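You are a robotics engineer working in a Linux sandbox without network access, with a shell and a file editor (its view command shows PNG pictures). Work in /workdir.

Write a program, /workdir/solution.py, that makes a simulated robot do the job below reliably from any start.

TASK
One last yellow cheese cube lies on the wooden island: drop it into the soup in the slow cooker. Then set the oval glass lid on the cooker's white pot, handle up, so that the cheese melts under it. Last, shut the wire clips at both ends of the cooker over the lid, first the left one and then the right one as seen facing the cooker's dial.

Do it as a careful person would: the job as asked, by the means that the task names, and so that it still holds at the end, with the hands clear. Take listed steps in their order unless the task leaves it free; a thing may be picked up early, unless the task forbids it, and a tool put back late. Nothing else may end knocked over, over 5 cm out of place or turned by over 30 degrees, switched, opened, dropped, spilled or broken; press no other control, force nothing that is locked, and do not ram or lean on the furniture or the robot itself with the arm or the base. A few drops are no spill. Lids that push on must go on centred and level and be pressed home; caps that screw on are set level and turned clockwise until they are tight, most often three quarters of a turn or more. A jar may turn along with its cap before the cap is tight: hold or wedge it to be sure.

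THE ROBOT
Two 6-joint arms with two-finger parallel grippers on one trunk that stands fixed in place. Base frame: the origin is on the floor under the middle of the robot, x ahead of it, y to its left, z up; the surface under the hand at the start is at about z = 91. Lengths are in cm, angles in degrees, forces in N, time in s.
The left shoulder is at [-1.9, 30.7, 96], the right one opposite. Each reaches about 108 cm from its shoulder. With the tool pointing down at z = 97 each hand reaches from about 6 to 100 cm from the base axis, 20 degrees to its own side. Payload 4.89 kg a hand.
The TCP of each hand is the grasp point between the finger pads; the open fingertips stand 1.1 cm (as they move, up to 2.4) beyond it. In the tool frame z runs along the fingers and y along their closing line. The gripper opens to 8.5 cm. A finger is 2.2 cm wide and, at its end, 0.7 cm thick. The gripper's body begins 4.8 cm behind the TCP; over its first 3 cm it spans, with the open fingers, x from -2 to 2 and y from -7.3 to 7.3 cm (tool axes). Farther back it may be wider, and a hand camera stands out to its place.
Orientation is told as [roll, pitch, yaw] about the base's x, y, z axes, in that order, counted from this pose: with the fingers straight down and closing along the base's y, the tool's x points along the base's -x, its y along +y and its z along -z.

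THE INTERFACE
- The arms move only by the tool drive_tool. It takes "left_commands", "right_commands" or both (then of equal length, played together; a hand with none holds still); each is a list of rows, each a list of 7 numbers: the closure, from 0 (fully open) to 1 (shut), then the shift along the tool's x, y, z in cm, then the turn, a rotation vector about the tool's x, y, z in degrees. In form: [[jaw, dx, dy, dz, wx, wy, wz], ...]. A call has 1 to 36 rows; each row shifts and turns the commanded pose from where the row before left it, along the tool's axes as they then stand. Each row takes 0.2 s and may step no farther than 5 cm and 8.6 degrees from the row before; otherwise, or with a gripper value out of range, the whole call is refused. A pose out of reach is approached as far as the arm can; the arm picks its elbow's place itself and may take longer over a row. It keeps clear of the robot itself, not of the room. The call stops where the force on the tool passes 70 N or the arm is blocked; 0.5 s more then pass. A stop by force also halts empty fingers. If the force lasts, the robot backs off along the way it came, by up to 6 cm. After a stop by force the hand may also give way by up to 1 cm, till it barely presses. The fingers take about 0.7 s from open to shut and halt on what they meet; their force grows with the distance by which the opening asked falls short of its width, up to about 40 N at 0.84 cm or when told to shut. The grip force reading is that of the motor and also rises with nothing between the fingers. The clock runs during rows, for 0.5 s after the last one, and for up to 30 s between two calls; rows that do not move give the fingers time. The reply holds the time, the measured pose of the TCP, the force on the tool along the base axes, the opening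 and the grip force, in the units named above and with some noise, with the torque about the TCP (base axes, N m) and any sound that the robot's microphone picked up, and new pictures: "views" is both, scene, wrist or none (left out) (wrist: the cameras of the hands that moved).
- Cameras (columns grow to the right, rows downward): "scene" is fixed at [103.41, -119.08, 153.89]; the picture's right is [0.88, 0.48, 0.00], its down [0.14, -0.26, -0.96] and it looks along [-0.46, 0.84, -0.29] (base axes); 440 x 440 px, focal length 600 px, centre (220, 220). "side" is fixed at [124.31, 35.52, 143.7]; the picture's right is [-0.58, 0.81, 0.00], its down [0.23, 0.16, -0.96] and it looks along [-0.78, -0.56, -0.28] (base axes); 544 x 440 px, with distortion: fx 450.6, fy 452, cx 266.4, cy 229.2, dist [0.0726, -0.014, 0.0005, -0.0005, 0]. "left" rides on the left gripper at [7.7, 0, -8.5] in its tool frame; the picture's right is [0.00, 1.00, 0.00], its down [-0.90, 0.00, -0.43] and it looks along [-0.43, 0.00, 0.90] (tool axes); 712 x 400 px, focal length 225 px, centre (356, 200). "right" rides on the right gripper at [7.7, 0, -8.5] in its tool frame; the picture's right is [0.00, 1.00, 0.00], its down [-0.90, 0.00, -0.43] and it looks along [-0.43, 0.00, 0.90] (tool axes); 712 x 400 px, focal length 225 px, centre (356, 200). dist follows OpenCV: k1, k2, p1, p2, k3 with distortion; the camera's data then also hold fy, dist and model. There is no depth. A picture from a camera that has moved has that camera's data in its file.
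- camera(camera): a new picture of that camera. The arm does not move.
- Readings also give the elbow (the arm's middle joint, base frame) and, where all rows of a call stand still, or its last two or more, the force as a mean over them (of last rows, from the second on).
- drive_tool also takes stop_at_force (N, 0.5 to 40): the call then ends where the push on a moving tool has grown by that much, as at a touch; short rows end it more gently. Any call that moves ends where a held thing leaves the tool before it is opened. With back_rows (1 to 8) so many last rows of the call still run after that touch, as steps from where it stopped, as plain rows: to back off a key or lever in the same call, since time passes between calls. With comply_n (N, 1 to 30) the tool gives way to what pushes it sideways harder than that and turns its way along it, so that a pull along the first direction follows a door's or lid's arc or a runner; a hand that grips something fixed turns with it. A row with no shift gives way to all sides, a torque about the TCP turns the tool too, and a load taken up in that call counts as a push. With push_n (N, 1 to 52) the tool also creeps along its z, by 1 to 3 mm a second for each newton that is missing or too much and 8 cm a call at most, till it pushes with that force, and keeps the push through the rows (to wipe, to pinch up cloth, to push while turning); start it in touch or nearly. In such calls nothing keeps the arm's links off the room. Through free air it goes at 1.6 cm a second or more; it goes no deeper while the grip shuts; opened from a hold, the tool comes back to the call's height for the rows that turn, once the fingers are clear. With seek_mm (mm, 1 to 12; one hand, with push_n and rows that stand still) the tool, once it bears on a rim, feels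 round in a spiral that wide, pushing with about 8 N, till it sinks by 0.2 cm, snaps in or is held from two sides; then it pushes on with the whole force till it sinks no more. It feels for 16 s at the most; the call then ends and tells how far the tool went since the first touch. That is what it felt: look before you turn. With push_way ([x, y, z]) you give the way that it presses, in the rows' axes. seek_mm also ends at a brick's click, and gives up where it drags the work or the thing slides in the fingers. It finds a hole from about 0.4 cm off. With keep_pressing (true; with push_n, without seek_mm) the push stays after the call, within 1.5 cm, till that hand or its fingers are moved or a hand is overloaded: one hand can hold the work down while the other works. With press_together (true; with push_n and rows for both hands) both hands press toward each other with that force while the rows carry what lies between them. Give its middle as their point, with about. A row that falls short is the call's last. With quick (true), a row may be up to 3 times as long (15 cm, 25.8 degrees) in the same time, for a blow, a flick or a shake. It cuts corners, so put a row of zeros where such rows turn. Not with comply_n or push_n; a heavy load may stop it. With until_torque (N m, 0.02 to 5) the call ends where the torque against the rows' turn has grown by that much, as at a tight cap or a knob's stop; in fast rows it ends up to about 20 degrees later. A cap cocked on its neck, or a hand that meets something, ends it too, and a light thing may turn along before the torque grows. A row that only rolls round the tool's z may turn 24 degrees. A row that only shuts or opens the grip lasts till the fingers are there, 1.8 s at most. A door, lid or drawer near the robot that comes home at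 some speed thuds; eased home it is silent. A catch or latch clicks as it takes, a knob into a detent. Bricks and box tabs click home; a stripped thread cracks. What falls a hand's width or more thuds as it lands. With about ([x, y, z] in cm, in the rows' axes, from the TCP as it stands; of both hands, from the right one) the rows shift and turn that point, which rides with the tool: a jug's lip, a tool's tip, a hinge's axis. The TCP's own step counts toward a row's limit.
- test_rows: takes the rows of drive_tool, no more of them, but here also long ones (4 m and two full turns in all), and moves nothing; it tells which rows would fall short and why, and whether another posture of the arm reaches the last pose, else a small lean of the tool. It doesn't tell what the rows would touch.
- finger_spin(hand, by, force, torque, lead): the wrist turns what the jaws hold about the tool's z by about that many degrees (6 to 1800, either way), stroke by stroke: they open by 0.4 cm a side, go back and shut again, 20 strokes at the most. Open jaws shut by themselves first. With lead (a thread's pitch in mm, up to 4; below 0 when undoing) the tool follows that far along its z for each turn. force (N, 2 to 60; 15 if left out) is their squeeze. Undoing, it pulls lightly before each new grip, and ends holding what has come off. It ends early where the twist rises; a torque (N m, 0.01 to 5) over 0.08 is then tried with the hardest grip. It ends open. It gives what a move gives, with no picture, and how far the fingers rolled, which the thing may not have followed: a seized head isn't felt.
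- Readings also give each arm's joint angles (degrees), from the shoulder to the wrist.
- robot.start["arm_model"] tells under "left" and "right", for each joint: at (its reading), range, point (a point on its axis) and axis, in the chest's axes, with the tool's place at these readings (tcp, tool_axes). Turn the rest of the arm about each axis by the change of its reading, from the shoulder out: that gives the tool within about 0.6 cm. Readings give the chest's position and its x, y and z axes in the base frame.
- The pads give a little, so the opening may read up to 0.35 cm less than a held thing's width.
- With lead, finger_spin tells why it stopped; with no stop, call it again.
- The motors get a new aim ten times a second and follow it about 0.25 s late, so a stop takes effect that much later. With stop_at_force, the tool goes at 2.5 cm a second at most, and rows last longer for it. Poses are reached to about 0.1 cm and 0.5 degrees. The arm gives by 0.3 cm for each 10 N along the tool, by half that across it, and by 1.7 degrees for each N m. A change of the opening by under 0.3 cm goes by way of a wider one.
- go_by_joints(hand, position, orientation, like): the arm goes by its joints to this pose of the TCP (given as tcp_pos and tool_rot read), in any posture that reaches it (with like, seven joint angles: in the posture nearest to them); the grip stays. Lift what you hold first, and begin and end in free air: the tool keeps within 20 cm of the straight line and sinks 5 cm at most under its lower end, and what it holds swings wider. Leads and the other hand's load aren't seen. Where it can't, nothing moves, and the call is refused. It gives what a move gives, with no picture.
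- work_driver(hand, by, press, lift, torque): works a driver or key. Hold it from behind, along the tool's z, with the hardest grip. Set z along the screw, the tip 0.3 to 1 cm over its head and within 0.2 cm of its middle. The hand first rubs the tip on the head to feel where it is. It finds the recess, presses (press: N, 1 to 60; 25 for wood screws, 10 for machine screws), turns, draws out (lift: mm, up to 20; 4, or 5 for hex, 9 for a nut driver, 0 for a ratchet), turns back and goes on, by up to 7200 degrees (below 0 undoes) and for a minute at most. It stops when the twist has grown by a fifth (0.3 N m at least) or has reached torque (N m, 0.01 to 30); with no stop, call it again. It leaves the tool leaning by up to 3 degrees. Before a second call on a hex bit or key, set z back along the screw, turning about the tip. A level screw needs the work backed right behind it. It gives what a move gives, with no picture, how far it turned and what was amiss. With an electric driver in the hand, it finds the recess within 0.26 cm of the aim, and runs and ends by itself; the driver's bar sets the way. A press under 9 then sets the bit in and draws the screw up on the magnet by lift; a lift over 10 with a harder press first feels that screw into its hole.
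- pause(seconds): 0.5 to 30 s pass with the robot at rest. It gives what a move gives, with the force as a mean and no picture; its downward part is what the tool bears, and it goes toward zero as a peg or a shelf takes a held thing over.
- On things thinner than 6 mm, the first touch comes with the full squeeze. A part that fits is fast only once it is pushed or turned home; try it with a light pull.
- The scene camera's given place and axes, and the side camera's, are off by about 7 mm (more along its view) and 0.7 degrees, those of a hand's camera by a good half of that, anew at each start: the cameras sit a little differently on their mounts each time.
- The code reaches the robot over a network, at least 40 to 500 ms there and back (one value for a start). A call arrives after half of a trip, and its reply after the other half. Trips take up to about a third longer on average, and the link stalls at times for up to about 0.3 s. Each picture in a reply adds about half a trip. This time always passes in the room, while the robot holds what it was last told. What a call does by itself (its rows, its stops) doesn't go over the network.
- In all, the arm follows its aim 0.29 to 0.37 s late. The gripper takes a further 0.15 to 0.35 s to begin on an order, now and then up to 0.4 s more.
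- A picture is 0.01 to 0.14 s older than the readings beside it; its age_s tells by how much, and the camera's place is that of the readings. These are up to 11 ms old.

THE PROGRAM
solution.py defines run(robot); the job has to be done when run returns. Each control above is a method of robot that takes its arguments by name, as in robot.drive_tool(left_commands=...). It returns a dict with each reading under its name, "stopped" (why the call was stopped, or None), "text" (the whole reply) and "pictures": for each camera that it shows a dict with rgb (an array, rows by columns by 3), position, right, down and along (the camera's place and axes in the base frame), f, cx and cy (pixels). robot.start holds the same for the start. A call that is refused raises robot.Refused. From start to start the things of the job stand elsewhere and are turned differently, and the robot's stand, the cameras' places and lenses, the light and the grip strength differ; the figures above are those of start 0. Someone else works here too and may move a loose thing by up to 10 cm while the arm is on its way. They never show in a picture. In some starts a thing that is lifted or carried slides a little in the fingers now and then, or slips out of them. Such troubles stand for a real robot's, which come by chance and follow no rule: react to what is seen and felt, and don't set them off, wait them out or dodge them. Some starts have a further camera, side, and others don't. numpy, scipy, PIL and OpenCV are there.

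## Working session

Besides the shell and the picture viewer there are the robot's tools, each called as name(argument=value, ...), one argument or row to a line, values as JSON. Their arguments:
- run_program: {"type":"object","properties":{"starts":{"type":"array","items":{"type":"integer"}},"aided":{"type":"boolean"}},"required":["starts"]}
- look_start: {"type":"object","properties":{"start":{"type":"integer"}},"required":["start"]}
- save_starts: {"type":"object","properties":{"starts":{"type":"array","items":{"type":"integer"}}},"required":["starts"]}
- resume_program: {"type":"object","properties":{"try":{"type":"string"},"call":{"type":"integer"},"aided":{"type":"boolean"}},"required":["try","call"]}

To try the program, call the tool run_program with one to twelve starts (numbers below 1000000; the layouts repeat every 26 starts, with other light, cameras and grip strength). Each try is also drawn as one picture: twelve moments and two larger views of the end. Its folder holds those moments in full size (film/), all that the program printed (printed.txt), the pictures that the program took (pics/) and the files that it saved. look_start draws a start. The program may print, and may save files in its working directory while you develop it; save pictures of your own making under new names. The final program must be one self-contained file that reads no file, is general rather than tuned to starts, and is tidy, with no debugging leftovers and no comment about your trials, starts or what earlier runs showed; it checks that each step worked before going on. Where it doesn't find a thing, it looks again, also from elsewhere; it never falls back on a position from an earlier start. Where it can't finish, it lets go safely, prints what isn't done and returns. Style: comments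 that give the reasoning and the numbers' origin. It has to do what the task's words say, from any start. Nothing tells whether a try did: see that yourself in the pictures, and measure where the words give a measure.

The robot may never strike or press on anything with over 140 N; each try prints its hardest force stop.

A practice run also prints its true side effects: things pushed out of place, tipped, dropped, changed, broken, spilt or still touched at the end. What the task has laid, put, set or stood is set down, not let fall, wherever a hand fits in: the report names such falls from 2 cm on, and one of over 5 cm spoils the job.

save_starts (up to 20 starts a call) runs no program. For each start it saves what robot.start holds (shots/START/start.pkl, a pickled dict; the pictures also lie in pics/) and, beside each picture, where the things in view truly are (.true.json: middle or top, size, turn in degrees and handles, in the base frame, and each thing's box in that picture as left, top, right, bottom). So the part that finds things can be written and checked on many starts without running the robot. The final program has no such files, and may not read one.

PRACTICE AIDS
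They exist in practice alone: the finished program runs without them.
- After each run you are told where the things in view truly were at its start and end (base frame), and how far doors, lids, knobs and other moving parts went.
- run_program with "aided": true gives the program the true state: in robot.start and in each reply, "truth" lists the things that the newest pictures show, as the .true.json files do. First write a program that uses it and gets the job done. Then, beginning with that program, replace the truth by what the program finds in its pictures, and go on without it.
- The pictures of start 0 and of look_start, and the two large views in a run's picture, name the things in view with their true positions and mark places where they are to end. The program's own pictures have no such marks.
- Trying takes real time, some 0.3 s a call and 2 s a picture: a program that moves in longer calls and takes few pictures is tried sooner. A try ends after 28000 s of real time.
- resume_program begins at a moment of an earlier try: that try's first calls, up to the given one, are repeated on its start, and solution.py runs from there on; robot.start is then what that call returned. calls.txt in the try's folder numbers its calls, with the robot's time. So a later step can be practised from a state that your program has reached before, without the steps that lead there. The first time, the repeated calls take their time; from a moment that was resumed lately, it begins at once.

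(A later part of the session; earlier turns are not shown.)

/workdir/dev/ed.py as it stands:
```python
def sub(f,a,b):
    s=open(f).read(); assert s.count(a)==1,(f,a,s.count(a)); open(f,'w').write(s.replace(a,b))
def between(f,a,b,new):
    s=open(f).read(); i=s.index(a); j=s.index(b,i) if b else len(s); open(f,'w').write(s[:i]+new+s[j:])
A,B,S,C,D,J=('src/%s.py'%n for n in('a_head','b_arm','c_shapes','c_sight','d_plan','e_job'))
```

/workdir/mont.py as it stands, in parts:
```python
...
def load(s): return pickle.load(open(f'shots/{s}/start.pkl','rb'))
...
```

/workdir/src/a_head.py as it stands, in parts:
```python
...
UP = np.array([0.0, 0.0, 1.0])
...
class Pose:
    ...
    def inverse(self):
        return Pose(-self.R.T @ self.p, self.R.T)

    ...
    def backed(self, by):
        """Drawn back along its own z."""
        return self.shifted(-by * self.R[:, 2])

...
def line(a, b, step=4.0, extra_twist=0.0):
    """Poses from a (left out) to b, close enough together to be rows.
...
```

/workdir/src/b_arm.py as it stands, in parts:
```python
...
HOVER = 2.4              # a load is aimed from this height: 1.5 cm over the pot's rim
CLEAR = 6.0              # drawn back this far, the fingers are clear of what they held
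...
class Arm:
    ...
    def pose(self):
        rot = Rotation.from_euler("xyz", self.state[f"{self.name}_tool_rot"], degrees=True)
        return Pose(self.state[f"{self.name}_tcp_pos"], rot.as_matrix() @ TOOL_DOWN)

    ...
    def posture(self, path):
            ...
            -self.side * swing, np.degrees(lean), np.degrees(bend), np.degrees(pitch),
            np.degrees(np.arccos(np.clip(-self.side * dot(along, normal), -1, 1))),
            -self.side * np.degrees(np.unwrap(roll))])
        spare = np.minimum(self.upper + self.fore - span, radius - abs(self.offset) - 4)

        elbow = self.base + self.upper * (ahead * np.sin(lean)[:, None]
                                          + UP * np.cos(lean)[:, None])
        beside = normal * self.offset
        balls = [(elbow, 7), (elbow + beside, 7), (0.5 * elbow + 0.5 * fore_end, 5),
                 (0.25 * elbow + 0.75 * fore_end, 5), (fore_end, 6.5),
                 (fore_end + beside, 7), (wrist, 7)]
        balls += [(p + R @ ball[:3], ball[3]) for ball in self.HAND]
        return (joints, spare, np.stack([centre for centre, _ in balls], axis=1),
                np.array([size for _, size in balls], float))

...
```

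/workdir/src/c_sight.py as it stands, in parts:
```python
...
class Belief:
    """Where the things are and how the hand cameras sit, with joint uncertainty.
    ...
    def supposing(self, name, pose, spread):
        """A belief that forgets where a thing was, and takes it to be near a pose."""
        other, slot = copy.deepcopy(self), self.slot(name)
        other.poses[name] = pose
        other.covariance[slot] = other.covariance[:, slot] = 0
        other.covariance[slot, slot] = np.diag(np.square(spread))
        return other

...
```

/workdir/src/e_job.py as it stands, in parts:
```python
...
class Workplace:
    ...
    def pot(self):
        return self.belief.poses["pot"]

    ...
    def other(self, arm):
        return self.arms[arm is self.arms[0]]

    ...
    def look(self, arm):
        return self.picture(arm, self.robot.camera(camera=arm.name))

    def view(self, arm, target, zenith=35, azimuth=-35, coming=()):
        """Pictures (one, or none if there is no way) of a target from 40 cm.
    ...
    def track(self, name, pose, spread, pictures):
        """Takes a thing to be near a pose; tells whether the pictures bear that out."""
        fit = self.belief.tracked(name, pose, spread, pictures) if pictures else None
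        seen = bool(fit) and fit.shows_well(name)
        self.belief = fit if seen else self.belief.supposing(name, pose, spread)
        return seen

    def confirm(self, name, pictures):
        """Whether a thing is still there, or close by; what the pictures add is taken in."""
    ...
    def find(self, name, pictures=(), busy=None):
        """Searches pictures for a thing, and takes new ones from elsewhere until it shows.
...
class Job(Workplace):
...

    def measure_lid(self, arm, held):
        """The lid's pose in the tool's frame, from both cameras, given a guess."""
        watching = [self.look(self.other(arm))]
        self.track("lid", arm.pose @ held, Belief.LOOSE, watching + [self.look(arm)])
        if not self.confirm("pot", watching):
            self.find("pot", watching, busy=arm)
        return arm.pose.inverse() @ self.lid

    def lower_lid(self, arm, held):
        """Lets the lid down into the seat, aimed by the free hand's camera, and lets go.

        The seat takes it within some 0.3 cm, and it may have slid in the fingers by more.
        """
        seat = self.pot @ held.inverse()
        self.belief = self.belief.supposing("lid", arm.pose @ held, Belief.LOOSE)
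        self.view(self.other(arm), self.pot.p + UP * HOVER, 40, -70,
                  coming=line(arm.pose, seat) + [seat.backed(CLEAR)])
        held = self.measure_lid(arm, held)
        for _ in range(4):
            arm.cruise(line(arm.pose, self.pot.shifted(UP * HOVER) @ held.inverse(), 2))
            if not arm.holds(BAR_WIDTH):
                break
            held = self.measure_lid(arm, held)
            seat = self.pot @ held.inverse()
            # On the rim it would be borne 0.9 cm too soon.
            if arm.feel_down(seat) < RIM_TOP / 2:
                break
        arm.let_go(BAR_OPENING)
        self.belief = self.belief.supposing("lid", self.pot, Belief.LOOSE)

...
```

```bash
cd /workdir && cat src/c_shapes.py src/c_sight.py
```

```text
# -------------------------------------------------------------------- shapes
class Wires:
    """Short pieces of round wire, whose outlines stand for a thing's.

    A piece of a solid's rounded edge is an outline only where its normal
    lies within `span` degrees of `facing`; that of a rod is one all round.
    A shiny rod shows no dependable outline, but a highlight along its top.
    Marks are the parts that tell one end of a thing from the other.
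    """

    def __init__(self, points, radius, facing=UP, span=180, shiny=False, mark=False, step=0.6):
        points = np.asarray(points, float)
        along = np.r_[0, np.cumsum(np.linalg.norm(np.diff(points, axis=0), axis=1))]
        cuts = np.linspace(0, along[-1], max(2, int(along[-1] / step) + 1))

        def at(values, places):
            values = np.broadcast_to(values, points.shape)
            return np.column_stack([np.interp(places, along, column) for column in values.T])

        middles = (cuts[1:] + cuts[:-1]) / 2
        self.table = np.column_stack([
            at(points, middles), unit(np.diff(at(points, cuts), axis=0)),
            unit(at(facing, middles)),
            np.tile([radius, np.cos(np.radians(span)), shiny, mark, cuts[1]], (len(middles), 1))])

    def __add__(self, other):
        both = copy.copy(self)
        both.table = np.vstack([self.table, other.table])
        return both

    def outline(self, eye):
        """For an eye in the thing's frame: points, outward normals, shiny, mark, lengths."""
        point, tangent, facing = np.split(self.table[:, :9], 3, axis=1)
        radius, limit, shiny, mark, length = self.table[:, 9:].T
        view = unit(eye - point)
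        beside = unit(np.cross(tangent, view))
        # The lamps hang overhead; a highlight is where the normal halves
        # the angle between their light and the view.
        halfway = view + UP
        halfway = unit(halfway - tangent * dot(halfway, tangent)[:, None])
        parts = [(halfway, beside, shiny > 0)]
        parts += [(normal, normal, (shiny == 0) & (dot(normal, facing) >= limit))
                  for normal in (beside, -beside)]
        points = [(point + radius[:, None] * out)[seen] for out, _, seen in parts]
        return (np.vstack(points), np.vstack([normal[seen] for _, normal, seen in parts]),
                *(np.concatenate([column[seen] for *_, seen in parts])
                  for column in (shiny > 0, mark > 0, length)))


def oval(half_x, half_y, z, angles=np.arange(0, 361, 3)):
    return heading(np.asarray(angles, float)) * [half_x, half_y, 0] + UP * z


def box(centre, size, radius, step=0.6):
    """The twelve edges of a box that is rounded by a radius."""
    half, edges = np.array(size) / 2 - radius, []
    for axis, signs in itertools.product(range(3), itertools.product((-1, 1), repeat=2)):
        facing = np.insert(signs, axis, 0)
        ends = [centre + half * np.insert(signs, axis, end) for end in (-1, 1)]
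        edges.append(Wires(ends, radius, facing, 45, step=step))
    return sum(edges[1:], edges[0])


class Shape:
    """How a thing looks.

    Its wires serve the exact fit.  Its probes serve the search: places that
    are stronger in its tone than the two at a given offset on either side.
    The search runs over its yaws, at its height over the island, and fits
    the best few places (tries).  Twins are turns after which it looks much
    the same.  It counts as seen where a share of its outline is met; a view
    of less than the least length (cm) counts as one of that length.
    """

    def __init__(self, tone, height, wires, probes, yaws, twins, tries, least, share):
        self.tone, self.height, self.wires = tone, height, wires
        self.probes, self.yaws, self.twins, self.tries = probes, yaws, twins, tries
        self.least, self.share = least, share


def pot_shape():
    # The lip is an oval with both ends drawn out into flat ears.
    ear = [(13.7, -7.0, 0.2), (16.8, -3.55, 0.17), (16.8, 3.55, 0.17), (13.7, 7.0, 0.2)]
    disc = heading(np.arange(0, 361, 15.0))[:, [0, 2, 1]]
    wires = Wires(disc * 4.06 + [0, -12.9, -13.4], 0.2, disc, 90, mark=True)      # the dial
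    for side in (-1, 1):
        angles = np.arange(34, 147, 4.0) * side
        # From 30 degrees under the horizontal on, the lip fades into its own shade.
        wires += Wires(oval(16.17, 13.2, 0.21, angles), 0.84, heading(angles) + 0.58 * UP, 60)
        wires += Wires(np.multiply(ear, [side, 1, 1]), 0.88, [side, 0, 0.58], 60)
    angles = np.arange(0, 360, 12.0)
    probes = list(zip(oval(15.6, 12.6, 0.5, angles), 3.6 * heading(angles)))
    return Shape("white", SEAT, wires, probes, range(0, 180, 10), (0, 180), 3, least=35, share=0.55)


def lid_shape():
    bend = heading(np.arange(0, 91, 15.0))[:, [0, 2, 1]] * 1.23 + [3.27, 0, BAR_HEIGHT - 1.2]
    half = np.vstack([[4.5, 0, 3.6], bend])
    wires = Wires(np.vstack([half, half[::-1] * [-1, 1, 1]]), BAR_WIDTH / 2)
    wires += Wires(oval(14.8, 11.82, 0.47), 0.27, shiny=True)
    angles = np.arange(22.5, 360, 15)
    angles = angles[np.abs(heading(angles)[:, 0]) < 0.95]
    probes = list(zip(oval(14.8, 11.8, 0.7, angles), 1.5 * heading(angles)))
    probes += [((x, 0, BAR_HEIGHT), (0, 2.0, 0)) for x in np.arange(-4.0, 4.5)]
    corners = np.array([[1, 1, 0], [-1, 1, 0], [-1, -1, 0], [1, -1, 0], [1, 1, 0]])
    for x, y, z in CATCHES:
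        wires += Wires(corners * [0.9, 1.5, 0] + [x, y, z], 0.1, corners, 90, mark=True, step=0.4)
        probes += [((x, across, z), (2.5, 0, 0)) for across in (-0.5, 0.5)]
    return Shape("white", 0, wires, probes, range(0, 180, 6), (0, 180), 3, least=30, share=0.55)


def cube_shape():
    wires = box(np.zeros(3), (CUBE, CUBE, CUBE_HEIGHT), 0.3, step=0.2)
    probes = [((0, 0, 0.3), 2.8 * heading(angle)) for angle in np.arange(0, 180, 15.0)]
    # The end of a wooden handle has three of its four sides: it takes more than that.
    return Shape("yellow", CUBE_HEIGHT / 2, wires, probes, [0], (0, 22, 45, 67), 8,
                 least=3.5, share=0.88)


SHAPES = {"pot": pot_shape(), "lid": lid_shape(), "cube": cube_shape()}


# --------------------------------------------------------------------- sight
class Picture:
    """A hand camera's picture, and which parts of it the robot hides."""

    def __init__(self, data, hand, gap, balls):
        self.hand, self.gap, self.balls = hand, gap, balls
        axes = np.column_stack([data["right"], data["down"], data["along"]])
        self.camera = Pose(data["position"], Rotation.from_matrix(axes).as_matrix())
        # Pixel centres lie half a pixel inside the picture's corner.
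        self.f, self.centre = data["f"], np.array([data["cx"], data["cy"]]) - 0.5
        self.rgb = data["rgb"].astype(np.float32)
        red, green, blue = np.moveaxis(self.rgb, 2, 0)
        # Wood and soup have little blue; wood has little green as well.
        self.tones = {"white": np.minimum(np.minimum(red, green), blue),
                      "yellow": 2 * green - red / 2 - 1.5 * blue}
        free = np.zeros(red.shape, np.uint8)
        free[3:-3, 3:-3] = 1
        # The hand's own fingers, as traced in its pictures with 10 px to spare.
        tip = 20 * gap / 2
        for side in (-1, 1):
            finger = [(tip - 14, 215), (tip + 28, 215), (tip + 65, 272), (tip + 135, 280),
                      (356, 400), (0, 400), (0, 345), (tip - 14, 345)]
            cv2.fillPoly(free, [np.int32([(data["cx"] + side * u, v) for u, v in finger])], 0)
        self.free = free

    def project(self, local):
        """Pixels for points in the camera's frame."""
        return self.centre + self.f * local[..., :2] / np.maximum(local[..., 2:], 0.1)

    @staticmethod
    def sample(image, pixels):
        return ndimage.map_coordinates(image, [pixels[..., 1], pixels[..., 0]], order=1)

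    def shows(self, camera, points):
        """Whether points are in the picture and not behind a hand or an arm."""
        local = camera.into(points)
        seen = (local[..., 2] > 3) & (self.sample(self.free, self.project(local)) > 0)
        rays, reach = unit(points - camera.p), np.linalg.norm(local, axis=-1)
        for centre, radius in zip(*self.balls):
            nearest = np.clip(rays @ (centre - camera.p), 0, reach)
            seen &= np.linalg.norm(camera.p + rays * nearest[..., None] - centre, axis=-1) > radius
        return seen

    def contrasts(self, tone, pixels, normals, shiny, scale, reach):
        """Searches across outlines: offsets (px) to the best edge or highlight, its contrast.

        scale is each point's px per cm, reach how many px to look to either side.
        """
        steps = np.linspace(-1, 1, 25)
        offsets = reach[:, None] * steps
        tangents = normals[:, ::-1] * [1, -1]

        def profile(shift):
            centres = pixels[:, None] + (offsets + shift[:, None])[..., None] * normals[:, None]
            return np.mean([self.sample(self.tones[tone], centres + tangents[:, None] * along)
                            for along in (-1, 0, 1)], axis=0)

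        # The steel ring's highlight has died away 0.3 cm to either side.
        width = np.where(shiny, np.maximum(1.8, 0.3 * scale), np.maximum(1.0, 0.07 * scale))
        width = np.maximum(width, offsets[:, 1] - offsets[:, 0])
        inside, middle, outside = profile(-width), profile(0 * width), profile(width)
        contrast = np.where(shiny[:, None], middle - (inside + outside) / 2
                            - np.abs(inside - outside) / 4, inside - outside)
        # Among peaks, nearer ones are preferred.
        peaks = np.zeros_like(contrast)
        inner = contrast[:, 1:-1]
        peaks[:, 1:-1] = inner * ((inner >= contrast[:, :-2]) & (inner >= contrast[:, 2:]))
        best = np.clip(np.argmax(peaks * (1 - 0.6 * steps ** 2), axis=1), 1, len(steps) - 2)
        rows = np.arange(len(best))
        before, peak, after = (contrast[rows, best + k] for k in (-1, 0, 1))
        # The top of a parabola through the peak and its neighbours.
        bend = np.maximum(2 * peak - before - after, 1e-6)
        between = np.clip((after - before) / (2 * bend), -1, 1)
        return offsets[rows, best] + between * reach * (steps[1] - steps[0]), peaks[rows, best]


class Belief:
    """Where the things are and how the hand cameras sit, with joint uncertainty.

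    It is an iterated Kalman filter.  Its state is a nudge (shift and turn)
    of each camera on its mount and of each thing.  Views of one thing from
    different sides thus calibrate the cameras for all that they see later.
    """

    NAMES = "left", "right", "pot", "lid", "cube"
    # The mounts are off by about 4 mm, more along the view, and 0.4 degrees.
    MOUNT = 0.3, 0.3, 0.8, 0.35, 0.35, 0.35
    STANDING = 2, 2, 0.04, 0.1, 0.1, 15       # level on the island, somewhere near here
    LOOSE = 0.8, 0.8, 0.8, 3, 3, 4            # in the fingers, or askew on the rim
    # How far (cm) from its expected place an edge is looked for.  A short
    # reach is seldom led astray; a long one copes with a mount that is far off.
    NEAR, FAR = 1.2, 2.5

    def __init__(self):
        self.poses = {hand: Pose(np.zeros(3), np.eye(3)) for hand in self.NAMES[:2]}
        self.covariance = np.diag(np.square(self.MOUNT * 2 + self.STANDING * 3))
        self.quality = self.evidence = self.marks = 0.0

    def slot(self, name):
        return slice(6 * self.NAMES.index(name), 6 * self.NAMES.index(name) + 6)

    def camera(self, picture):
        return picture.camera @ self.poses[picture.hand]

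    def supposing(self, name, pose, spread):
        """A belief that forgets where a thing was, and takes it to be near a pose."""
        other, slot = copy.deepcopy(self), self.slot(name)
        other.poses[name] = pose
        other.covariance[slot] = other.covariance[:, slot] = 0
        other.covariance[slot, slot] = np.diag(np.square(spread))
        return other

    def shows(self, picture, points, name):
        """Whether points of a thing are clear of the robot, the cooker and the lid."""
        camera = self.camera(picture)
        seen = picture.shows(camera, points)
        # Flat ovals that hide what lies behind them: two through the cooker, one round the lid.
        screens = [("pot", 17.0, 14.1, -0.8), ("pot", 15.0, 12.0, -7.0)]
        screens += [("lid", 15.7, 12.7, 0.4)] * (name == "pot")
        for owner, half_x, half_y, height in screens:
            if owner in self.poses:
                eye, local = self.poses[owner].into(camera.p), self.poses[owner].into(points)
                part = (eye[2] - height) / np.maximum(eye[2] - local[..., 2:], 1e-6)
                crossing = (eye + (local - eye) * part)[..., :2] / [half_x, half_y]
                seen &= (part[..., 0] > 1) | (part[..., 0] < 0) | (dot(crossing, crossing) > 1)
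        return seen

    def compare(self, name, picture, reach):
        """A thing's outline against a picture: Jacobian, offsets, weights, hits and so on."""
        shape, thing, camera = SHAPES[name], self.poses[name], self.camera(picture)
        outline = shape.wires.outline(thing.into(camera.p))
        seen = self.shows(picture, thing.out(outline[0]), name)
        points, normals, shiny, mark, lengths = (column[seen] for column in outline)
        relative = camera.inverse() @ thing
        local = relative.out(points)
        pixels, scale = picture.project(local), picture.f / local[:, 2]
        across = unit(picture.project(relative.out(points + 0.01 * normals)) - pixels + 1e-9)
        reach = np.maximum(2.5, reach * scale)
        offsets, contrast = picture.contrasts(shape.tone, pixels, across, shiny, scale, reach)

        slope = np.column_stack([across, -dot(across, local[:, :2]) / local[:, 2]]) * scale[:, None]
        own = slope @ relative.R
        jacobian = np.zeros((len(points), len(self.covariance)))
        for owner, lever, push in ((picture.hand, local, -slope), (name, points, own)):
            jacobian[:, self.slot(owner)] = np.hstack([push, np.radians(np.cross(lever, push))])
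        # Edges are good to 0.4 px and 0.06 cm, the ring's highlight to twice
        # that.  Neighbours err alike: a whole outline counts as a dozen or two.
        error = np.hypot(0.4, 0.06 * scale) * (1 + shiny)
        # Faint edges (the grain is some 5 grey levels) and far ones count less.
        nearness = np.clip(1 - (offsets / (0.8 * reach)) ** 2, 0, 1)
        trust = np.clip(contrast / 40, 0, 1) * nearness ** 2
        hits = (contrast > 12) & (np.abs(offsets) < 2 * error)
        weights = trust * lengths / (shape.least / 7) / error ** 2
        return jacobian, offsets, weights, hits, mark, lengths

    def fitted(self, name, pictures, reach=NEAR):
        """The belief after seeing a thing, if it is within reach (cm) of where it is expected.

        Its quality is the share of the outline in view that was met; its
        evidence is by how many cm that exceeds a half, and marks is the
        same for the marks alone.
        """
        other, prior = copy.deepcopy(self), np.linalg.inv(self.covariance)
        nudge = np.zeros(len(prior))
        for window in np.geomspace(reach, 0.3, 7):
            jacobian, offsets, weights, hits, mark, lengths = (
                np.concatenate(part) for part in
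                zip(*(other.compare(name, picture, window) for picture in pictures)))
            other.covariance = np.linalg.inv(prior + jacobian.T @ (jacobian * weights[:, None]))
            nudge = other.covariance @ jacobian.T @ (weights * (offsets + jacobian @ nudge))
            other.poses = {key: pose.nudged(nudge[self.slot(key)])
                           for key, pose in self.poses.items()}
        other.quality = lengths[hits].sum() / max(lengths.sum(), SHAPES[name].least)
        other.evidence = lengths @ (hits - 0.5)
        other.marks = lengths @ ((hits - 0.5) * mark)
        return other

    def shows_well(self, name):
        return self.quality >= SHAPES[name].share

    def tracked(self, name, pose, spread, pictures):
        """The belief after seeing a thing that may have strayed 2 or 3 cm from a pose."""
        near = self.supposing(name, pose, spread)
        strayed = near.fitted(name, pictures, self.FAR)
        return max(near.fitted(name, pictures), strayed,
                   self.supposing(name, strayed.poses[name], spread).fitted(name, pictures),
                   key=lambda fit: fit.evidence)

    def candidates(self, name, pictures):
        """Poses on the island where a thing's probes answer best."""
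        shape, cell = SHAPES[name], 0.5
        # Farther than both arms reach, with a border for the probes.
        x, y = np.meshgrid(np.arange(-10, 135, cell), np.arange(-100, 85, cell), indexing="ij")
        border = int(21 / cell)

        def shifted(image, by):
            i, j = (border + np.rint(by[:2] / cell)).astype(int)
            return image[i:len(x) - 2 * border + i, j:x.shape[1] - 2 * border + j]

        scores = np.zeros((len(shape.yaws), *shifted(x, np.zeros(2)).shape), np.float32)
        for picture, height in itertools.product(pictures, {place[2] for place, _ in shape.probes}):
            plane = np.dstack([x, y, np.full_like(x, TABLE + shape.height + height)])
            pixels = picture.project(self.camera(picture).into(plane))
            tone = picture.tones[shape.tone]
            plain = picture.sample(tone, pixels)
            # The strongest tone nearby makes up for the grid and the mounts' errors.
            strong = picture.sample(ndimage.maximum_filter(tone, 2), pixels)
            strong = ndimage.maximum_filter(strong, 3)
            seen = self.shows(picture, plane, name)
            for score, yaw in zip(scores, shape.yaws):
                axes = turn(UP, yaw)
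                for place, offset in shape.probes:
                    if place[2] == height:
                        place, offset = axes @ place, axes @ offset
                        beside = np.maximum(shifted(plain, place + offset),
                                            shifted(plain, place - offset))
                        # 15 grey levels may be grain or wood; 75 are a full answer.
                        answer = np.clip((shifted(strong, place) - beside - 15) / 60, 0, 1)
                        score += shifted(seen, place) * (answer - 0.3)
        best = ndimage.gaussian_filter(scores.max(axis=0), 1)
        peaks = np.argwhere((best == ndimage.maximum_filter(best, 11)) & (best > 0))
        for i, j in sorted(peaks, key=lambda peak: -best[tuple(peak)])[:shape.tries]:
            yield Pose.level(x[i + border, 0], y[0, j + border], TABLE + shape.height,
                             shape.yaws[np.argmax(scores[:, i, j])])

    def searched(self, name, pictures, sure=True):
        """The belief after a search of the whole island, or None.

        With sure, it also has to be clear which way round the thing lies.
        """
        shape, fits = SHAPES[name], []
        for pose in self.candidates(name, pictures):
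            near = self.supposing(name, pose, self.STANDING)
            rough = near.fitted(name, pictures, self.FAR).poses[name]
            for twin in shape.twins:
                near = self.supposing(name, Pose.level(*rough.p[:2], pose.p[2], rough.yaw + twin),
                                      self.STANDING)
                fits.append(max(near.fitted(name, pictures), near.fitted(name, pictures, self.FAR),
                                key=lambda fit: fit.evidence))
        best = max((fit for fit in fits if fit.shows_well(name)),
                   key=lambda fit: fit.evidence, default=None)
        if best is None or best.evidence < shape.least / 2:
            return None
        if 180 not in shape.twins:
            return best
        # Either way round, most of the outline fits: the marks have to decide.
        there = [fit for fit in fits
                 if np.linalg.norm(fit.poses[name].p - best.poses[name].p) < self.FAR]
        best = max(there, key=lambda fit: fit.marks)
        rival = max([fit.marks for fit in there
                     if abs(wrap(fit.poses[name].yaw - best.poses[name].yaw)) > 90], default=0)
        # One catch in full view is worth up to 5 cm, the dial up to 13.
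        return best if not sure or (best.marks > 2 and best.marks > rival + 3) else None

    def open_soup(self, pictures):
        """(cost, place in the pot's frame) where pictures show plain broth between the chunks."""
        cell = 0.2
        x, y = np.meshgrid(np.arange(-12, 12.1, cell), np.arange(-9, 9.1, cell))
        plane = self.poses["pot"].out(np.dstack([x, y, np.full_like(x, SOUP)]))
        edges = sum(ndimage.gaussian_gradient_magnitude(picture.sample(
            picture.rgb[..., 0], picture.project(self.camera(picture).into(plane))), 1)
            for picture in pictures)
        # Averaged over the cube's size, every cm, 4 cm or more inside the wall.
        busy = ndimage.gaussian_filter(edges, 1.4 / cell)
        inside = np.hypot(x / 9, y / 6)[::5, ::5] <= 1
        x, y, busy = (grid[::5, ::5][inside] for grid in (x, y, busy))
        return [(3 * busy[i] / np.median(busy), np.array([x[i], y[i], SOUP]))
                for i in np.argsort(busy)[:25]]
```

```bash
cd /workdir && cat dev/feas.py dev/mk.sh dev/mkinj.py; cut -c1-200 dev/trace.py | head -80; ls runs | tail -8
```

```text
import types,json,time
exec(open('dev/lib.py').read())
rng=np.random.default_rng(int(sys.argv[1]) if len(sys.argv)>1 else 0)
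spots=[(0.6,np.array([-4,4,SOUP])),(.9,np.array([-3,4,SOUP])),(1.1,np.array([-1,1,SOUP]))]
for s in range(26):
    st=pickle.load(open(f'shots/{s}/start.pkl','rb')); T={}
    for f in glob.glob(f'shots/{s}/pics/*.true.json'):
        for t in json.load(open(f))['things']: T.setdefault(t['name'],t)
    rb=types.SimpleNamespace(start=st); arms=[Arm(rb,h,dict(st)) for h in('left','right')]
    pot=Pose.level(*T['stoneware crock']['centre'][:2],111.8,-104); lid=Pose.level(*T['glass lid']['centre'][:2],91,T['glass lid']['yaw']); cube=Pose.level(*T['cheese cube']['centre'],T['cheese cube']['yaw'])
    if len(sys.argv)>1:
        lid=Pose.level(*(lid.p+heading(rng.uniform(0,360))*10)[:2],91,lid.yaw+rng.uniform(-15,15)); cube=cube.shifted(heading(rng.uniform(0,360))*10)
    rooms=lambda cols:{a:Room(cols,pot.p[0]-52,arms[a is arms[0]].balls([arms[a is arms[0]].parking])) for a in arms}
    t=time.time(); R=rooms(cooker_columns(pot)+lid_columns(lid))
    b=plan_cube(R,cube,pot,spots); out=f'{s:2d} pot {pot.p[:2]} cube '+('NONE %s %s'%(cube.p.round(),lid.into(cube.p).round()) if b is None else '%.1f %s t%.0f'%(b[0],b[1].name,b[2].tilt))
    if b: d=plan_drop(b[1],R[b[1]],pot,spots)[1]; out+=' drop t%.0f %s'%(d.tilt,pot.into(d.backed(-1.65).p).round(1))
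    R=rooms(cooker_columns(pot)); b=plan_lid(R,lid,pot)
    if b is None:
        l2=lid@Pose.level(0,0,0,180); b0=plan_lid(R,lid,l2); out+=' TWO '+('NONE' if b0 is None else b0[1].name); b=plan_lid(R,l2,pot)
    out+=' | lid '+('NONE %s'%lid.p.round() if b is None else '%.1f %s t%.0f'%(b[0],b[1].name,b[2].tilt))
    b=plan_lid(R,pot@Pose.level(.5,.5,.5,3),pot); out+=' re '+('NONE' if b is None else '%.1f'%b[0])
    for side in('left','right'):
        b=plan_clip(rooms(cooker_columns(pot,False)+lid_columns(pot)),pot,side); out+=f' | {side} '+('NONE' if b is None else '%.1f %s %s'%(b[0],b[1].name[0],b[2]))
    print(out,'%.1fs'%(time.time()-t))
cd /workdir; cat src/a_head.py src/b_arm.py src/c_shapes.py src/c_sight.py src/d_plan.py src/e_job.py "$@" > solution.py; python3 -m py_compile solution.py; python3 -m pyflakes solution.py 2>/dev/null; wc -l solution.py
import pickle,sys
M={}
for a in sys.argv[1:]:
    s,f=a.split(':'); st=pickle.load(open(f'shots/{s}/start.pkl','rb')); M[f+'_'+s]=list(st['left_tcp_pos'])+list(st['right_tcp_pos'])
open('/tmp/inj.py','w').write(f'_M={M!r}\n'+'''
def _once(cls,name,before,nth=1):
    f=getattr(cls,name); n=[0]
    def g(self,*a,**k):
        n[0]+=1
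        if n[0]==nth:
            _say('INJECT at',name); r=before(self,*a,**k)
            if r is not None: return r
        return f(self,*a,**k)
    setattr(cls,name,g)
def _shift(j,name,by,yaw=0):
    p=j.belief.poses[name]; j.belief.poses[name]=Pose(p.p+by,turn(UP,yaw)@p.R)
def _fault(F):
    if 'A' in F:
        def drop(j,arm,spots): arm.grip(4.5); arm.grip(CUBE-.7)
        _once(Job,'deliver_cube',drop)
    if 'B' in F:
        f=Workplace.survey
        def sv(j): r=f(j); _shift(j,'cube',[3,-8,0],20); return r
        Workplace.survey=sv
    if 'C' in F: _once(Job,'deliver_cube',lambda j,*a:_shift(j,'pot',[-3,7,0],8))
    if 'H' in F: _once(Job,'set_lid',lambda j,*a:_shift(j,'pot',[-4,-7,0],-8))
    if 'I' in F:
        def both(j,*a): _shift(j,'pot',[2,7,0],6); j.belief.poses['lid']=j.pot
        _once(Job,'shut_clip',both)
    if 'D' in F or 'J' in F:
        def rim(j,arm,held):
            j.belief=j.belief.supposing('lid',arm.pose@held,Belief.LOOSE); t=j.pot@(Pose.level(0.3,1.4,0,4) if 'D' in F else Pose.level(-1.2,-0.5,0,-9))
            arm.cruise(line(arm.pose,t.shifted(UP*HOVER)@held.inverse(),2)); arm.put_down(t@held.inverse(),BAR_OPENING); j.belief=j.belief.supposing('lid',j.pot,Belief.LOOSE); return 1
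        _once(Job,'lower_lid',rim)
    if 'E' in F:
        def skew(j,side):
            _,arm,grasp,_=plan_lid(j.rooms(cooker_columns(j.pot)),j.lid,j.pot); arm.grip(BAR_OPENING); j.reach_for(arm,'lid',grasp,BAR_STOPS); t=j.pot@Pose.level(0,0,0,2.8)
            arm.grip(0); arm.move(arm.pose.shifted(UP*.4)); arm.settle(t.shifted(UP*.4)@grasp); arm.move(t@grasp); arm.let_go(BAR_OPENING)
        _once(Job,'shut_clip',skew)
    if 'F' in F:
        def bad(j,*a): raise Trouble('injected')
        _once(Job,'measure_lid',bad,2)
_run2=run
def run(robot):
    v=np.r_[robot.start['left_tcp_pos'],robot.start['right_tcp_pos']]; k=min(_M,key=lambda k:np.abs(v-_M[k]).max()); print('FAULT',k); _fault(k.split('_')[0]); _run2(robot)
''')


# ---- development tracing
import pickle as _pk, time as _tm
_LOG=[]; _T={}; _J=[]
def _ps(p): return '(%.2f %.2f %.2f y%.1f t%.1f)'%(*p.p,p.yaw,p.tilt)
def _true(name):
    t=_T.get({'pot':'stoneware crock','lid':'glass lid','cube':'cheese cube'}[name])
    if not t: return ''
    z={'pot':111.8,'lid':t['centre'][2]-3.75,'cube':t['centre'][2]}[name]
    return ' TRUE(%.1f %.1f %.2f y%.0f t%.0f)'%(*t['centre'][:2],z,t['yaw'],t['tilt'])
_F=open('trace.txt','w')
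def _say(*a): print('%5.1f'%_J[0].state['clock'],*a,file=_F,flush=True)
def _wrap(cls,name,after):
    f=getattr(cls,name)
    def g(self,*a,**k):
        r=f(self,*a,**k); after(self,r,*a,**k); return r
    setattr(cls,name,g)
_wrap(Workplace,'__init__',lambda s,r,*a:_J.append(s))
def _pic(s,r,arm,reply):
    for t in reply.get('truth') or []: _T[t['name']]=t
    import sys
    tag='/'.join(sys._getframe(i).f_code.co_name for i in (3,4,5) if sys._getframe(i).f_code.co_name not in('g','<listcomp>'))
    _LOG.append(dict(reply['pictures'][arm.name],tag=tag,hand=arm.name,tcp=arm.pose.p,R=arm.pose.R,gap=arm.gap,T=dict(_T),balls=r.balls,clock=s.state['clock'],poses={k:(v.p,v.R) for k,v in s.belief.po
_wrap(Workplace,'picture',_pic)
def _st(s,n): return _ps(s.belief.poses[n])+' q%.2f e%.0f'%(s.belief.quality,s.belief.evidence)+_true(n)
def _conf(s,r,n,*a): _say('#%d'%len(_LOG),'confirm',n,r,_st(s,n))
_wrap(Workplace,'confirm',_conf)
_wrap(Workplace,'track',lambda s,r,n,*a:_say('#%d'%len(_LOG),'track',n,r,_st(s,n),'rel',_ps(s.pot.inverse()@s.lid)))
_wrap(Workplace,'find',lambda s,r,n,*a,**k:_say('#%d'%len(_LOG),'FIND',n,_st(s,n)))
_wrap(Workplace,'view',lambda s,r,arm,*a,**k:r or _say('NO VIEW',arm.name))
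_wrap(Workplace,'reach_for',lambda s,r,arm,n,g,*a:_say('reach_for',n,arm.name,'tilt %.0f'%g.tilt,r))
_wrap(Job,'inspect_lid',lambda s,r:_say('inspect',r,_ps(s.pot.inverse()@s.lid)))
_wrap(Arm,'holds',lambda s,r,w:_say('holds',r,s.gap,'Fz',s.state[s.name+'_ft_force'][2]))
_wrap(Arm,'feel_down',lambda s,r,g:_say('feel_down',(s.pose.p-g.p).round(2),'%.1f'%angle_between(s.pose.R,g.R),s.state[s.name+'_ft_force']))
def _fol(s,r,path,**k):
    if r or 'heard' in s.state['text']: _say(s.name,'STOP' if r else '',(r or '')[:70],k,'short',(s.pose.p-path[-1].p).round(2),[e for e in s.state['text'].split('\n') if 'heard' in e])
    elif path and np.linalg.norm(s.pose.p-path[-1].p)>.8: _say(s.name,'OFF',(s.pose.p-path[-1].p).round(2),s.pose.p.round(),s.state['text'].replace('\n',' | '))
_wrap(Arm,'follow',_fol)
_run=run
def run(robot):
    try: _run(robot)
    finally:
        _pk.dump(_LOG,open('log.pkl','wb')); _say('end',_true('lid'),_true('pot'))
_wrap(Job,'catches_off',lambda s,r:_say('catches off %.2f'%r))
_wrap(Job,'straighten_lid',lambda s,r:_say('STRAIGHTENED'))
023_start87654
023_start9876
023_start98765
024_start109876
024_start210987
024_start321098
024_start9876
024_start98765
```

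```bash
cd /workdir && cp -r src /tmp/src_024 && sh dev/mk.sh && python3 dev/feas.py > /tmp/f0.txt && python3 - <<'E'
exec(open('dev/ed.py').read())
import re
s=open('src/b_arm.py').read()
old='''        balls = [(elbow, 7), (elbow + beside, 7), (0.5 * elbow + 0.5 * fore_end, 5),
                 (0.25 * elbow + 0.75 * fore_end, 5), (fore_end, 6.5),
                 (fore_end + beside, 7), (wrist, 7)]
'''
new='''        balls = [(share * elbow + (1 - share) * self.base + beside, 6) for share in (0.5, 0.75)]
        balls += [(share * elbow + (1 - share) * fore_end, 5) for share in (0.25, 0.5, 0.75)]
        balls += [(elbow, 7), (elbow + beside, 7), (fore_end, 6.5), (fore_end + beside, 7),
                  (wrist, 7)]
'''
assert old in s
open('src/b_arm.py','w').write(s.replace(old,new))
E
sh dev/mk.sh && python3 dev/feas.py > /tmp/f1.txt; sed -i 's/ [0-9.]*s$//' /tmp/f0.txt /tmp/f1.txt; diff /tmp/f0.txt /tmp/f1.txt; cat /tmp/f1.txt; python3 - <<'E'
import pickle,numpy as np
st=pickle.load(open('/workdir/shots/0/start.pkl','rb'))
print(st['arm_model']['left']); print(st['left_elbow'])
E
```

```text
1406 solution.py
1407 solution.py
 0 pot [ 70. -15.] cube 0.8 right t0 drop t10 [-4.   4.  -0.6] | lid 0.8 right t0 re 0.4 | left 0.4 l (65, 0, 1) | right 0.1 r (65, 0, 1)
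 1 pot [ 70. -10.] cube 1.1 right t0 drop t10 [-4.   4.  -0.6] | lid 0.4 right t10 re 0.5 | left 0.4 l (65, 0, 1) | right 0.1 r (65, 0, 1)
 2 pot [ 70. -10.] cube 0.8 right t0 drop t10 [-4.   4.  -0.6] | lid 0.9 right t10 re 0.5 | left 0.4 l (65, 0, 1) | right 0.1 r (65, 0, 1)
 3 pot [ 70. -15.] cube 0.8 right t0 drop t10 [-4.   4.  -0.6] | lid 0.1 right t0 re 0.4 | left 0.4 l (65, 0, 1) | right 0.1 r (65, 0, 1)
 4 pot [ 70. -10.] cube 0.8 right t0 drop t10 [-4.   4.  -0.6] | lid 0.4 right t10 re 0.5 | left 0.4 l (65, 0, 1) | right 0.1 r (65, 0, 1)
 5 pot [ 70. -10.] cube 0.8 right t0 drop t10 [-4.   4.  -0.6] | lid 1.2 right t10 re 0.5 | left 0.4 l (65, 0, 1) | right 0.1 r (65, 0, 1)
 6 pot [95. -5.] cube 3.0 right t0 drop t40 [-1.   1.   0.4] | lid 2.0 right t50 re 2.1 | left 0.4 l (65, 0, 1) | right 0.1 r (65, 0, 1)
 7 pot [80.  0.] cube 1.2 left t0 drop t30 [-4.   4.  -0.6] | lid 0.9 left t25 re 1.0 | left 0.4 l (65, 0, 1) | right 0.1 r (65, 0, 1)
 8 pot [95. -5.] cube 3.0 right t0 drop t40 [-1.   1.   0.4] TWO left | lid 2.0 right t50 re 2.1 | left 0.4 l (65, 0, 1) | right 0.1 r (65, 0, 1)
 9 pot [80.  0.] cube 1.2 left t0 drop t30 [-4.   4.  -0.6] | lid 0.9 left t25 re 1.0 | left 0.4 l (65, 0, 1) | right 0.1 r (65, 0, 1)
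10 pot [ 85. -35.] cube 0.9 right t0 drop t20 [-4.   4.  -0.6] | lid 0.6 right t15 re 0.8 | left 0.4 l (65, 0, 1) | right 0.1 r (65, 0, 1)
11 pot [ 90. -30.] cube 1.2 right t0 drop t30 [-4.   4.  -0.6] | lid 0.9 right t25 re 1.0 | left 0.4 l (65, 0, 1) | right 0.1 r (65, 0, 1)
12 pot [ 80. -30.] cube 0.9 right t0 drop t20 [-4.   4.  -0.6] | lid 1.1 right t10 re 0.7 | left 0.4 l (65, 0, 1) | right 0.1 r (65, 0, 1)
13 pot [ 90. -30.] cube 1.2 right t0 drop t30 [-4.   4.  -0.6] | lid 1.4 right t25 re 1.0 | left 0.4 l (65, 0, 1) | right 0.1 r (65, 0, 1)
14 pot [ 70. -10.] cube 0.8 right t0 drop t10 [-4.   4.  -0.6] | lid 1.1 right t10 re 0.5 | left 0.4 l (65, 0, 1) | right 0.1 r (65, 0, 1)
15 pot [80.  0.] cube 1.2 left t0 drop t30 [-4.   4.  -0.6] | lid 1.7 left t25 re 1.0 | left 0.4 l (65, 0, 1) | right 0.1 r (65, 0, 1)
16 pot [ 70. -10.] cube 0.8 right t0 drop t10 [-4.   4.  -0.6] | lid 1.1 right t10 re 0.5 | left 0.4 l (65, 0, 1) | right 0.1 r (65, 0, 1)
17 pot [ 80. -10.] cube 1.2 right t0 drop t30 [-4.   4.  -0.6] | lid 0.7 right t20 re 0.9 | left 0.4 l (65, 0, 1) | right 0.1 r (65, 0, 1)
18 pot [ 70. -10.] cube 0.8 right t0 drop t10 [-4.   4.  -0.6] | lid 0.4 right t10 re 0.5 | left 0.4 l (65, 0, 1) | right 0.1 r (65, 0, 1)
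19 pot [ 70. -10.] cube 0.8 right t0 drop t10 [-4.   4.  -0.6] | lid 1.1 right t10 re 0.5 | left 0.4 l (65, 0, 1) | right 0.1 r (65, 0, 1)
20 pot [ 70. -10.] cube 0.8 right t0 drop t10 [-4.   4.  -0.6] | lid 1.1 right t10 re 0.5 | left 0.4 l (65, 0, 1) | right 0.1 r (65, 0, 1)
21 pot [ 75. -10.] cube 0.9 right t0 drop t20 [-4.   4.  -0.6] | lid 1.2 right t10 re 0.7 | left 0.4 l (65, 0, 1) | right 0.1 r (65, 0, 1)
22 pot [90.  0.] cube 3.4 right t12 drop t40 [-4.   4.  -0.6] | lid 2.0 left t45 re 1.5 | left 0.4 l (65, 0, 1) | right 0.1 r (65, 0, 1)
23 pot [ 90. -20.] cube 1.2 right t0 drop t30 [-4.   4.  -0.6] | lid 1.1 right t30 re 1.2 | left 0.4 l (65, 0, 1) | right 0.1 r (65, 0, 1)
24 pot [ 80. -30.] cube 0.9 right t0 drop t20 [-4.   4.  -0.6] | lid 0.4 right t10 re 0.7 | left 0.4 l (65, 0, 1) | right 0.1 r (65, 0, 1)
25 pot [ 70. -10.] cube 0.8 right t0 drop t10 [-4.   4.  -0.6] | lid 0.4 right t10 re 0.5 | left 0.4 l (65, 0, 1) | right 0.1 r (65, 0, 1)
{'at': [34.73, 5.38, 0.0, 57.98, 63.36, 90.02, 34.74], 'range': [[-170.0, 170.0], [-95.0, 112.0], [0.0, 0.0], [2.0, 164.0], [-66.0, 273.0], [-170.0, 170.0], [-175.0, 175.0]], 'point': [[6.0, 42.0, 0.0], [-1.86, 30.66, 0.0], [-1.86, 30.66, 0.0], [8.88, 39.15, 42.31], [37.67, 19.19, 59.89], [30.44, 8.75, 59.89], [38.66, 3.06, 49.89]], 'axis': [[0.0, 0.0, -1.0], [0.5698, 0.8218, 0.0], [0.0, 0.0, 0.0], [0.5698, 0.8218, 0.0], [-0.5698, -0.8218, 0.0], [0.8218, -0.5698, 0.0], [-0.0002, -0.0004, 1.0]], 'slides': [False, False, False, False, False, False, False], 'tcp': [38.66, 3.06, 35.68], 'tool_axes': [[-1.0, -0.0001, -0.0002], [-0.0001, 1.0, 0.0004], [0.0002, 0.0004, -1.0]]}
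[8.53, 38.95, 138.4]
```

```bash
cd /workdir && python3 - <<'E'
s=open('src/e_job.py').read()
old=s[s.index('    def measure_lid(self'):s.index('        held = self.measure_lid(arm, held)\n        for _ in range(4)')]
new='''    def watch_seat(self, arm, held):
        """Posts the free hand's camera beside the pot, out of the way of the lid's arm."""
        seat = self.pot @ held.inverse()
        self.belief = self.belief.supposing("lid", arm.pose @ held, Belief.LOOSE)
        self.view(self.other(arm), self.pot.p + UP * HOVER, 40, -70,
                  coming=line(arm.pose, seat) + [seat.backed(CLEAR)])

    def measure_lid(self, arm, held):
        """The lid's pose in the tool's frame, from both cameras, given a guess."""
        watching = [self.look(self.other(arm))]
        self.track("lid", arm.pose @ held, Belief.LOOSE, watching + [self.look(arm)])
        held = arm.pose.inverse() @ self.lid
        if not self.confirm("pot", watching):
            self.find("pot", watching, busy=arm)
            self.watch_seat(arm, held)
            return held
        return arm.pose.inverse() @ self.lid

    def lower_lid(self, arm, held):
        """Lets the lid down into the seat, aimed by the free hand's camera, and lets go.

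        The seat takes it within some 0.3 cm, and it may have slid in the fingers by more.
        """
        self.watch_seat(arm, held)
'''
s=s.replace(old,new)
s=s.replace('''        held = arm.pose.inverse() @ self.lid
        if not self.confirm("pot", watching):
            self.find("pot", watching, busy=arm)
            self.watch_seat(arm, held)
            return held
        return arm.pose.inverse() @ self.lid
''','''        if not self.confirm("pot", watching):
            self.find("pot", watching, busy=arm)
            self.watch_seat(arm, arm.pose.inverse() @ self.lid)
        return arm.pose.inverse() @ self.lid
''')
open('src/e_job.py','w').write(s)
E
sed -n '/def watch_seat/,/def inspect_lid/p' src/e_job.py
sed -i "s/s.state\['text'\].replace('\\\\n',' | '))/s.state['text'][:300].replace('\\\\n',' | '))/" dev/trace.py; grep -c "300\]" dev/trace.py
ls shots | tr '\n' ' '; for d in runs/024*; do echo $d; cat $d/printed.txt; done
```

```text
    def watch_seat(self, arm, held):
        """Posts the free hand's camera beside the pot, out of the way of the lid's arm."""
        seat = self.pot @ held.inverse()
        self.belief = self.belief.supposing("lid", arm.pose @ held, Belief.LOOSE)
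        self.view(self.other(arm), self.pot.p + UP * HOVER, 40, -70,
                  coming=line(arm.pose, seat) + [seat.backed(CLEAR)])

    def measure_lid(self, arm, held):
        """The lid's pose in the tool's frame, from both cameras, given a guess."""
        watching = [self.look(self.other(arm))]
        self.track("lid", arm.pose @ held, Belief.LOOSE, watching + [self.look(arm)])
        if not self.confirm("pot", watching):
            self.find("pot", watching, busy=arm)
            self.watch_seat(arm, arm.pose.inverse() @ self.lid)
        return arm.pose.inverse() @ self.lid

    def lower_lid(self, arm, held):
        """Lets the lid down into the seat, aimed by the free hand's camera, and lets go.

        The seat takes it within some 0.3 cm, and it may have slid in the fingers by more.
        """
        self.watch_seat(arm, held)
        held = self.measure_lid(arm, held)
        for _ in range(4):
            arm.cruise(line(arm.pose, self.pot.shifted(UP * HOVER) @ held.inverse(), 2))
            if not arm.holds(BAR_WIDTH):
                break
            held = self.measure_lid(arm, held)
            seat = self.pot @ held.inverse()
            # On the rim it would be borne 0.9 cm too soon.
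            if arm.feel_down(seat) < RIM_TOP / 2:
                break
        arm.let_go(BAR_OPENING)
        self.belief = self.belief.supposing("lid", self.pot, Belief.LOOSE)

    def inspect_lid(self):
1
0 1 10 10987 109876 11 12 13 14 15 16 17 18 19 2 20 21 21098 210987 22 23 24 25 3 32109 321098 4 43210 432109 5 54321 543210 6 65432 654321 7 76543 777777 8 812345 8765 87654 9 900001 9876 98765 runs/024_start109876
FAULT H_109876
Done: cheese in the soup.
Done: lid on the pot.
Done: left clip shut.
Done: right clip shut.
runs/024_start210987
FAULT H_210987
Done: cheese in the soup.
Stopped: nothing bears the load where it is to be set down.  Not done: lid on the pot, left clip shut, right clip shut.
runs/024_start321098
FAULT A_321098
Done: cheese in the soup.
Done: lid on the pot.
Done: left clip shut.
Done: right clip shut.
runs/024_start9876
FAULT H_9876
Done: cheese in the soup.
Done: lid on the pot.
Done: left clip shut.
Done: right clip shut.
runs/024_start98765
FAULT CE_98765
Done: cheese in the soup.
Done: lid on the pot.
Done: left clip shut.
Done: right clip shut.
```

```bash
cd /workdir && python3 dev/mkinj.py 210987:H 9876:H 109876:H && sh dev/mk.sh dev/trace.py /tmp/inj.py
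```

```text
1500 solution.py
```

run_program(
  starts=[210987,9876,109876],
  aided=true,
)

```text
start 210987: the program ran to its end; ended at 231 s after 103 calls; force stops 0; side effects: none; picture: runs/025_start210987/film.png
truly, at the start (base frame, cm): cheese cube middle [57.4, -26.0, 91.8], turned -179.0 degrees; stoneware crock middle [90.0, -20.0, 105.5], turned -104.0 degrees; glass lid middle [51.6, -1.2, 94.8], turned -93.0 degrees; crock rim top [90.0, -20.0, 111.8], turned -104.0 degrees; left lid clip middle [94.8, 1.6, 111.1], turned to 16.0 degrees (shut 90.0, open 16.0); right lid clip middle [83.7, -41.2, 111.1], turned to 16.0 degrees (shut 90.0, open 16.0)
truly, at the end (base frame, cm): cheese cube middle [95.5, -16.0, 100.1], turned 58.0 degrees; stoneware crock middle [90.0, -20.0, 105.5], turned -104.0 degrees; glass lid middle [89.9, -20.0, 115.5], turned -105.0 degrees; crock rim top [90.0, -20.0, 111.8], turned -104.0 degrees; left lid clip middle [94.0, -1.6, 113.8], turned to 90.0 degrees (shut 90.0, open 16.0); right lid clip middle [84.5, -38.1, 113.8], turned to 90.0 degrees (shut 90.0, open 16.0)
truly, parts that move: left lid clip turns from 90 (shut) to 16 (open) degrees: 16 at the start, 16 to 90 on the way, 90 at the end; right lid clip turns from 90 (shut) to 16 (open) degrees: 16 at the start, 16 to 90 on the way, 90 at the end; heat dial turns from 0 (shut) to 180 (open) degrees: 60 at the start, 60 to 60 on the way, 60 at the end
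FAULT H_210987
Done: cheese in the soup.
Done: lid on the pot.
Done: left clip shut.
Done: right clip shut.

start 9876: the program ran to its end; ended at 246 s after 115 calls; force stops 0; side effects: none; picture: runs/025_start9876/film.png
truly, at the start (base frame, cm): cheese cube middle [76.2, -28.9, 91.8], turned -76.0 degrees; stoneware crock middle [90.0, 0.0, 105.5], turned -104.0 degrees; glass lid middle [49.7, 17.6, 94.8], turned -7.0 degrees; crock rim top [90.0, 0.0, 111.8], turned -104.0 degrees; left lid clip middle [94.8, 21.6, 111.1], turned to 16.0 degrees (shut 90.0, open 16.0); right lid clip middle [83.7, -21.2, 111.1], turned to 16.0 degrees (shut 90.0, open 16.0)
truly, at the end (base frame, cm): cheese cube middle [95.4, 4.1, 100.1], turned 60.0 degrees; stoneware crock middle [90.0, 0.0, 105.5], turned -104.0 degrees; glass lid middle [89.8, -0.1, 115.5], turned -104.0 degrees; crock rim top [90.0, 0.0, 111.8], turned -104.0 degrees; left lid clip middle [94.0, 18.4, 113.8], turned to 90.0 degrees (shut 90.0, open 16.0); right lid clip middle [84.5, -18.1, 113.8], turned to 90.0 degrees (shut 90.0, open 16.0)
truly, parts that move: left lid clip turns from 90 (shut) to 16 (open) degrees: 16 at the start, 16 to 90 on the way, 90 at the end; right lid clip turns from 90 (shut) to 16 (open) degrees: 16 at the start, 16 to 90 on the way, 90 at the end; heat dial turns from 0 (shut) to 180 (open) degrees: 60 at the start, 60 to 60 on the way, 60 at the end
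FAULT H_9876
Done: cheese in the soup.
Done: lid on the pot.
Done: left clip shut.
Done: right clip shut.

start 109876: the program ran to its end; ended at 186 s after 90 calls; force stops 0; side effects: none; picture: runs/025_start109876/film.png
truly, at the start (base frame, cm): cheese cube middle [22.8, -21.9, 91.8], turned -34.0 degrees; stoneware crock middle [70.0, -15.0, 105.5], turned -104.0 degrees; glass lid middle [28.4, 1.9, 94.8], turned 103.0 degrees; crock rim top [70.0, -15.0, 111.8], turned -104.0 degrees; left lid clip middle [74.8, 6.6, 111.1], turned to 16.0 degrees (shut 90.0, open 16.0); right lid clip middle [63.7, -36.2, 111.1], turned to 16.0 degrees (shut 90.0, open 16.0); beef crumble middle [60.3, -20.6, 109.3], turned -104.0 degrees; beef crumble middle [61.7, -22.4, 109.6], turned -104.0 degrees; potato chunk middle [60.3, -17.3, 109.3], turned -104.0 degrees; beef crumble middle [62.8, -23.1, 109.9], turned -104.0 degrees; beef crumble middle [60.3, -15.7, 109.6], turned -104.0 degrees; beef crumble middle [63.8, -24.8, 109.9], turned -104.0 degrees; potato chunk middle [63.6, -20.8, 109.4], turned -104.0 degrees; potato chunk middle [62.7, -17.8, 109.3], turned -104.0 degrees; beef crumble middle [62.2, -14.8, 109.8], turned -104.0 degrees; beef crumble middle [61.4, -10.5, 109.4], turned -104.0 degrees
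truly, at the end (base frame, cm): cheese cube middle [76.1, -12.2, 100.1], turned 65.0 degrees; stoneware crock middle [70.0, -15.0, 105.5], turned -104.0 degrees; glass lid middle [70.1, -15.1, 115.5], turned -104.0 degrees; crock rim top [70.0, -15.0, 111.8], turned -104.0 degrees; left lid clip middle [74.1, 3.4, 113.8], turned to 90.0 degrees (shut 90.0, open 16.0); right lid clip middle [64.5, -33.1, 113.8], turned to 90.0 degrees (shut 90.0, open 16.0)
truly, parts that move: left lid clip turns from 90 (shut) to 16 (open) degrees: 16 at the start, 16 to 90 on the way, 90 at the end; right lid clip turns from 90 (shut) to 16 (open) degrees: 16 at the start, 16 to 90 on the way, 90 at the end; heat dial turns from 0 (shut) to 180 (open) degrees: 60 at the start, 60 to 60 on the way, 60 at the end
FAULT H_109876
Done: cheese in the soup.
Done: lid on the pot.
Done: left clip shut.
Done: right clip shut.
```

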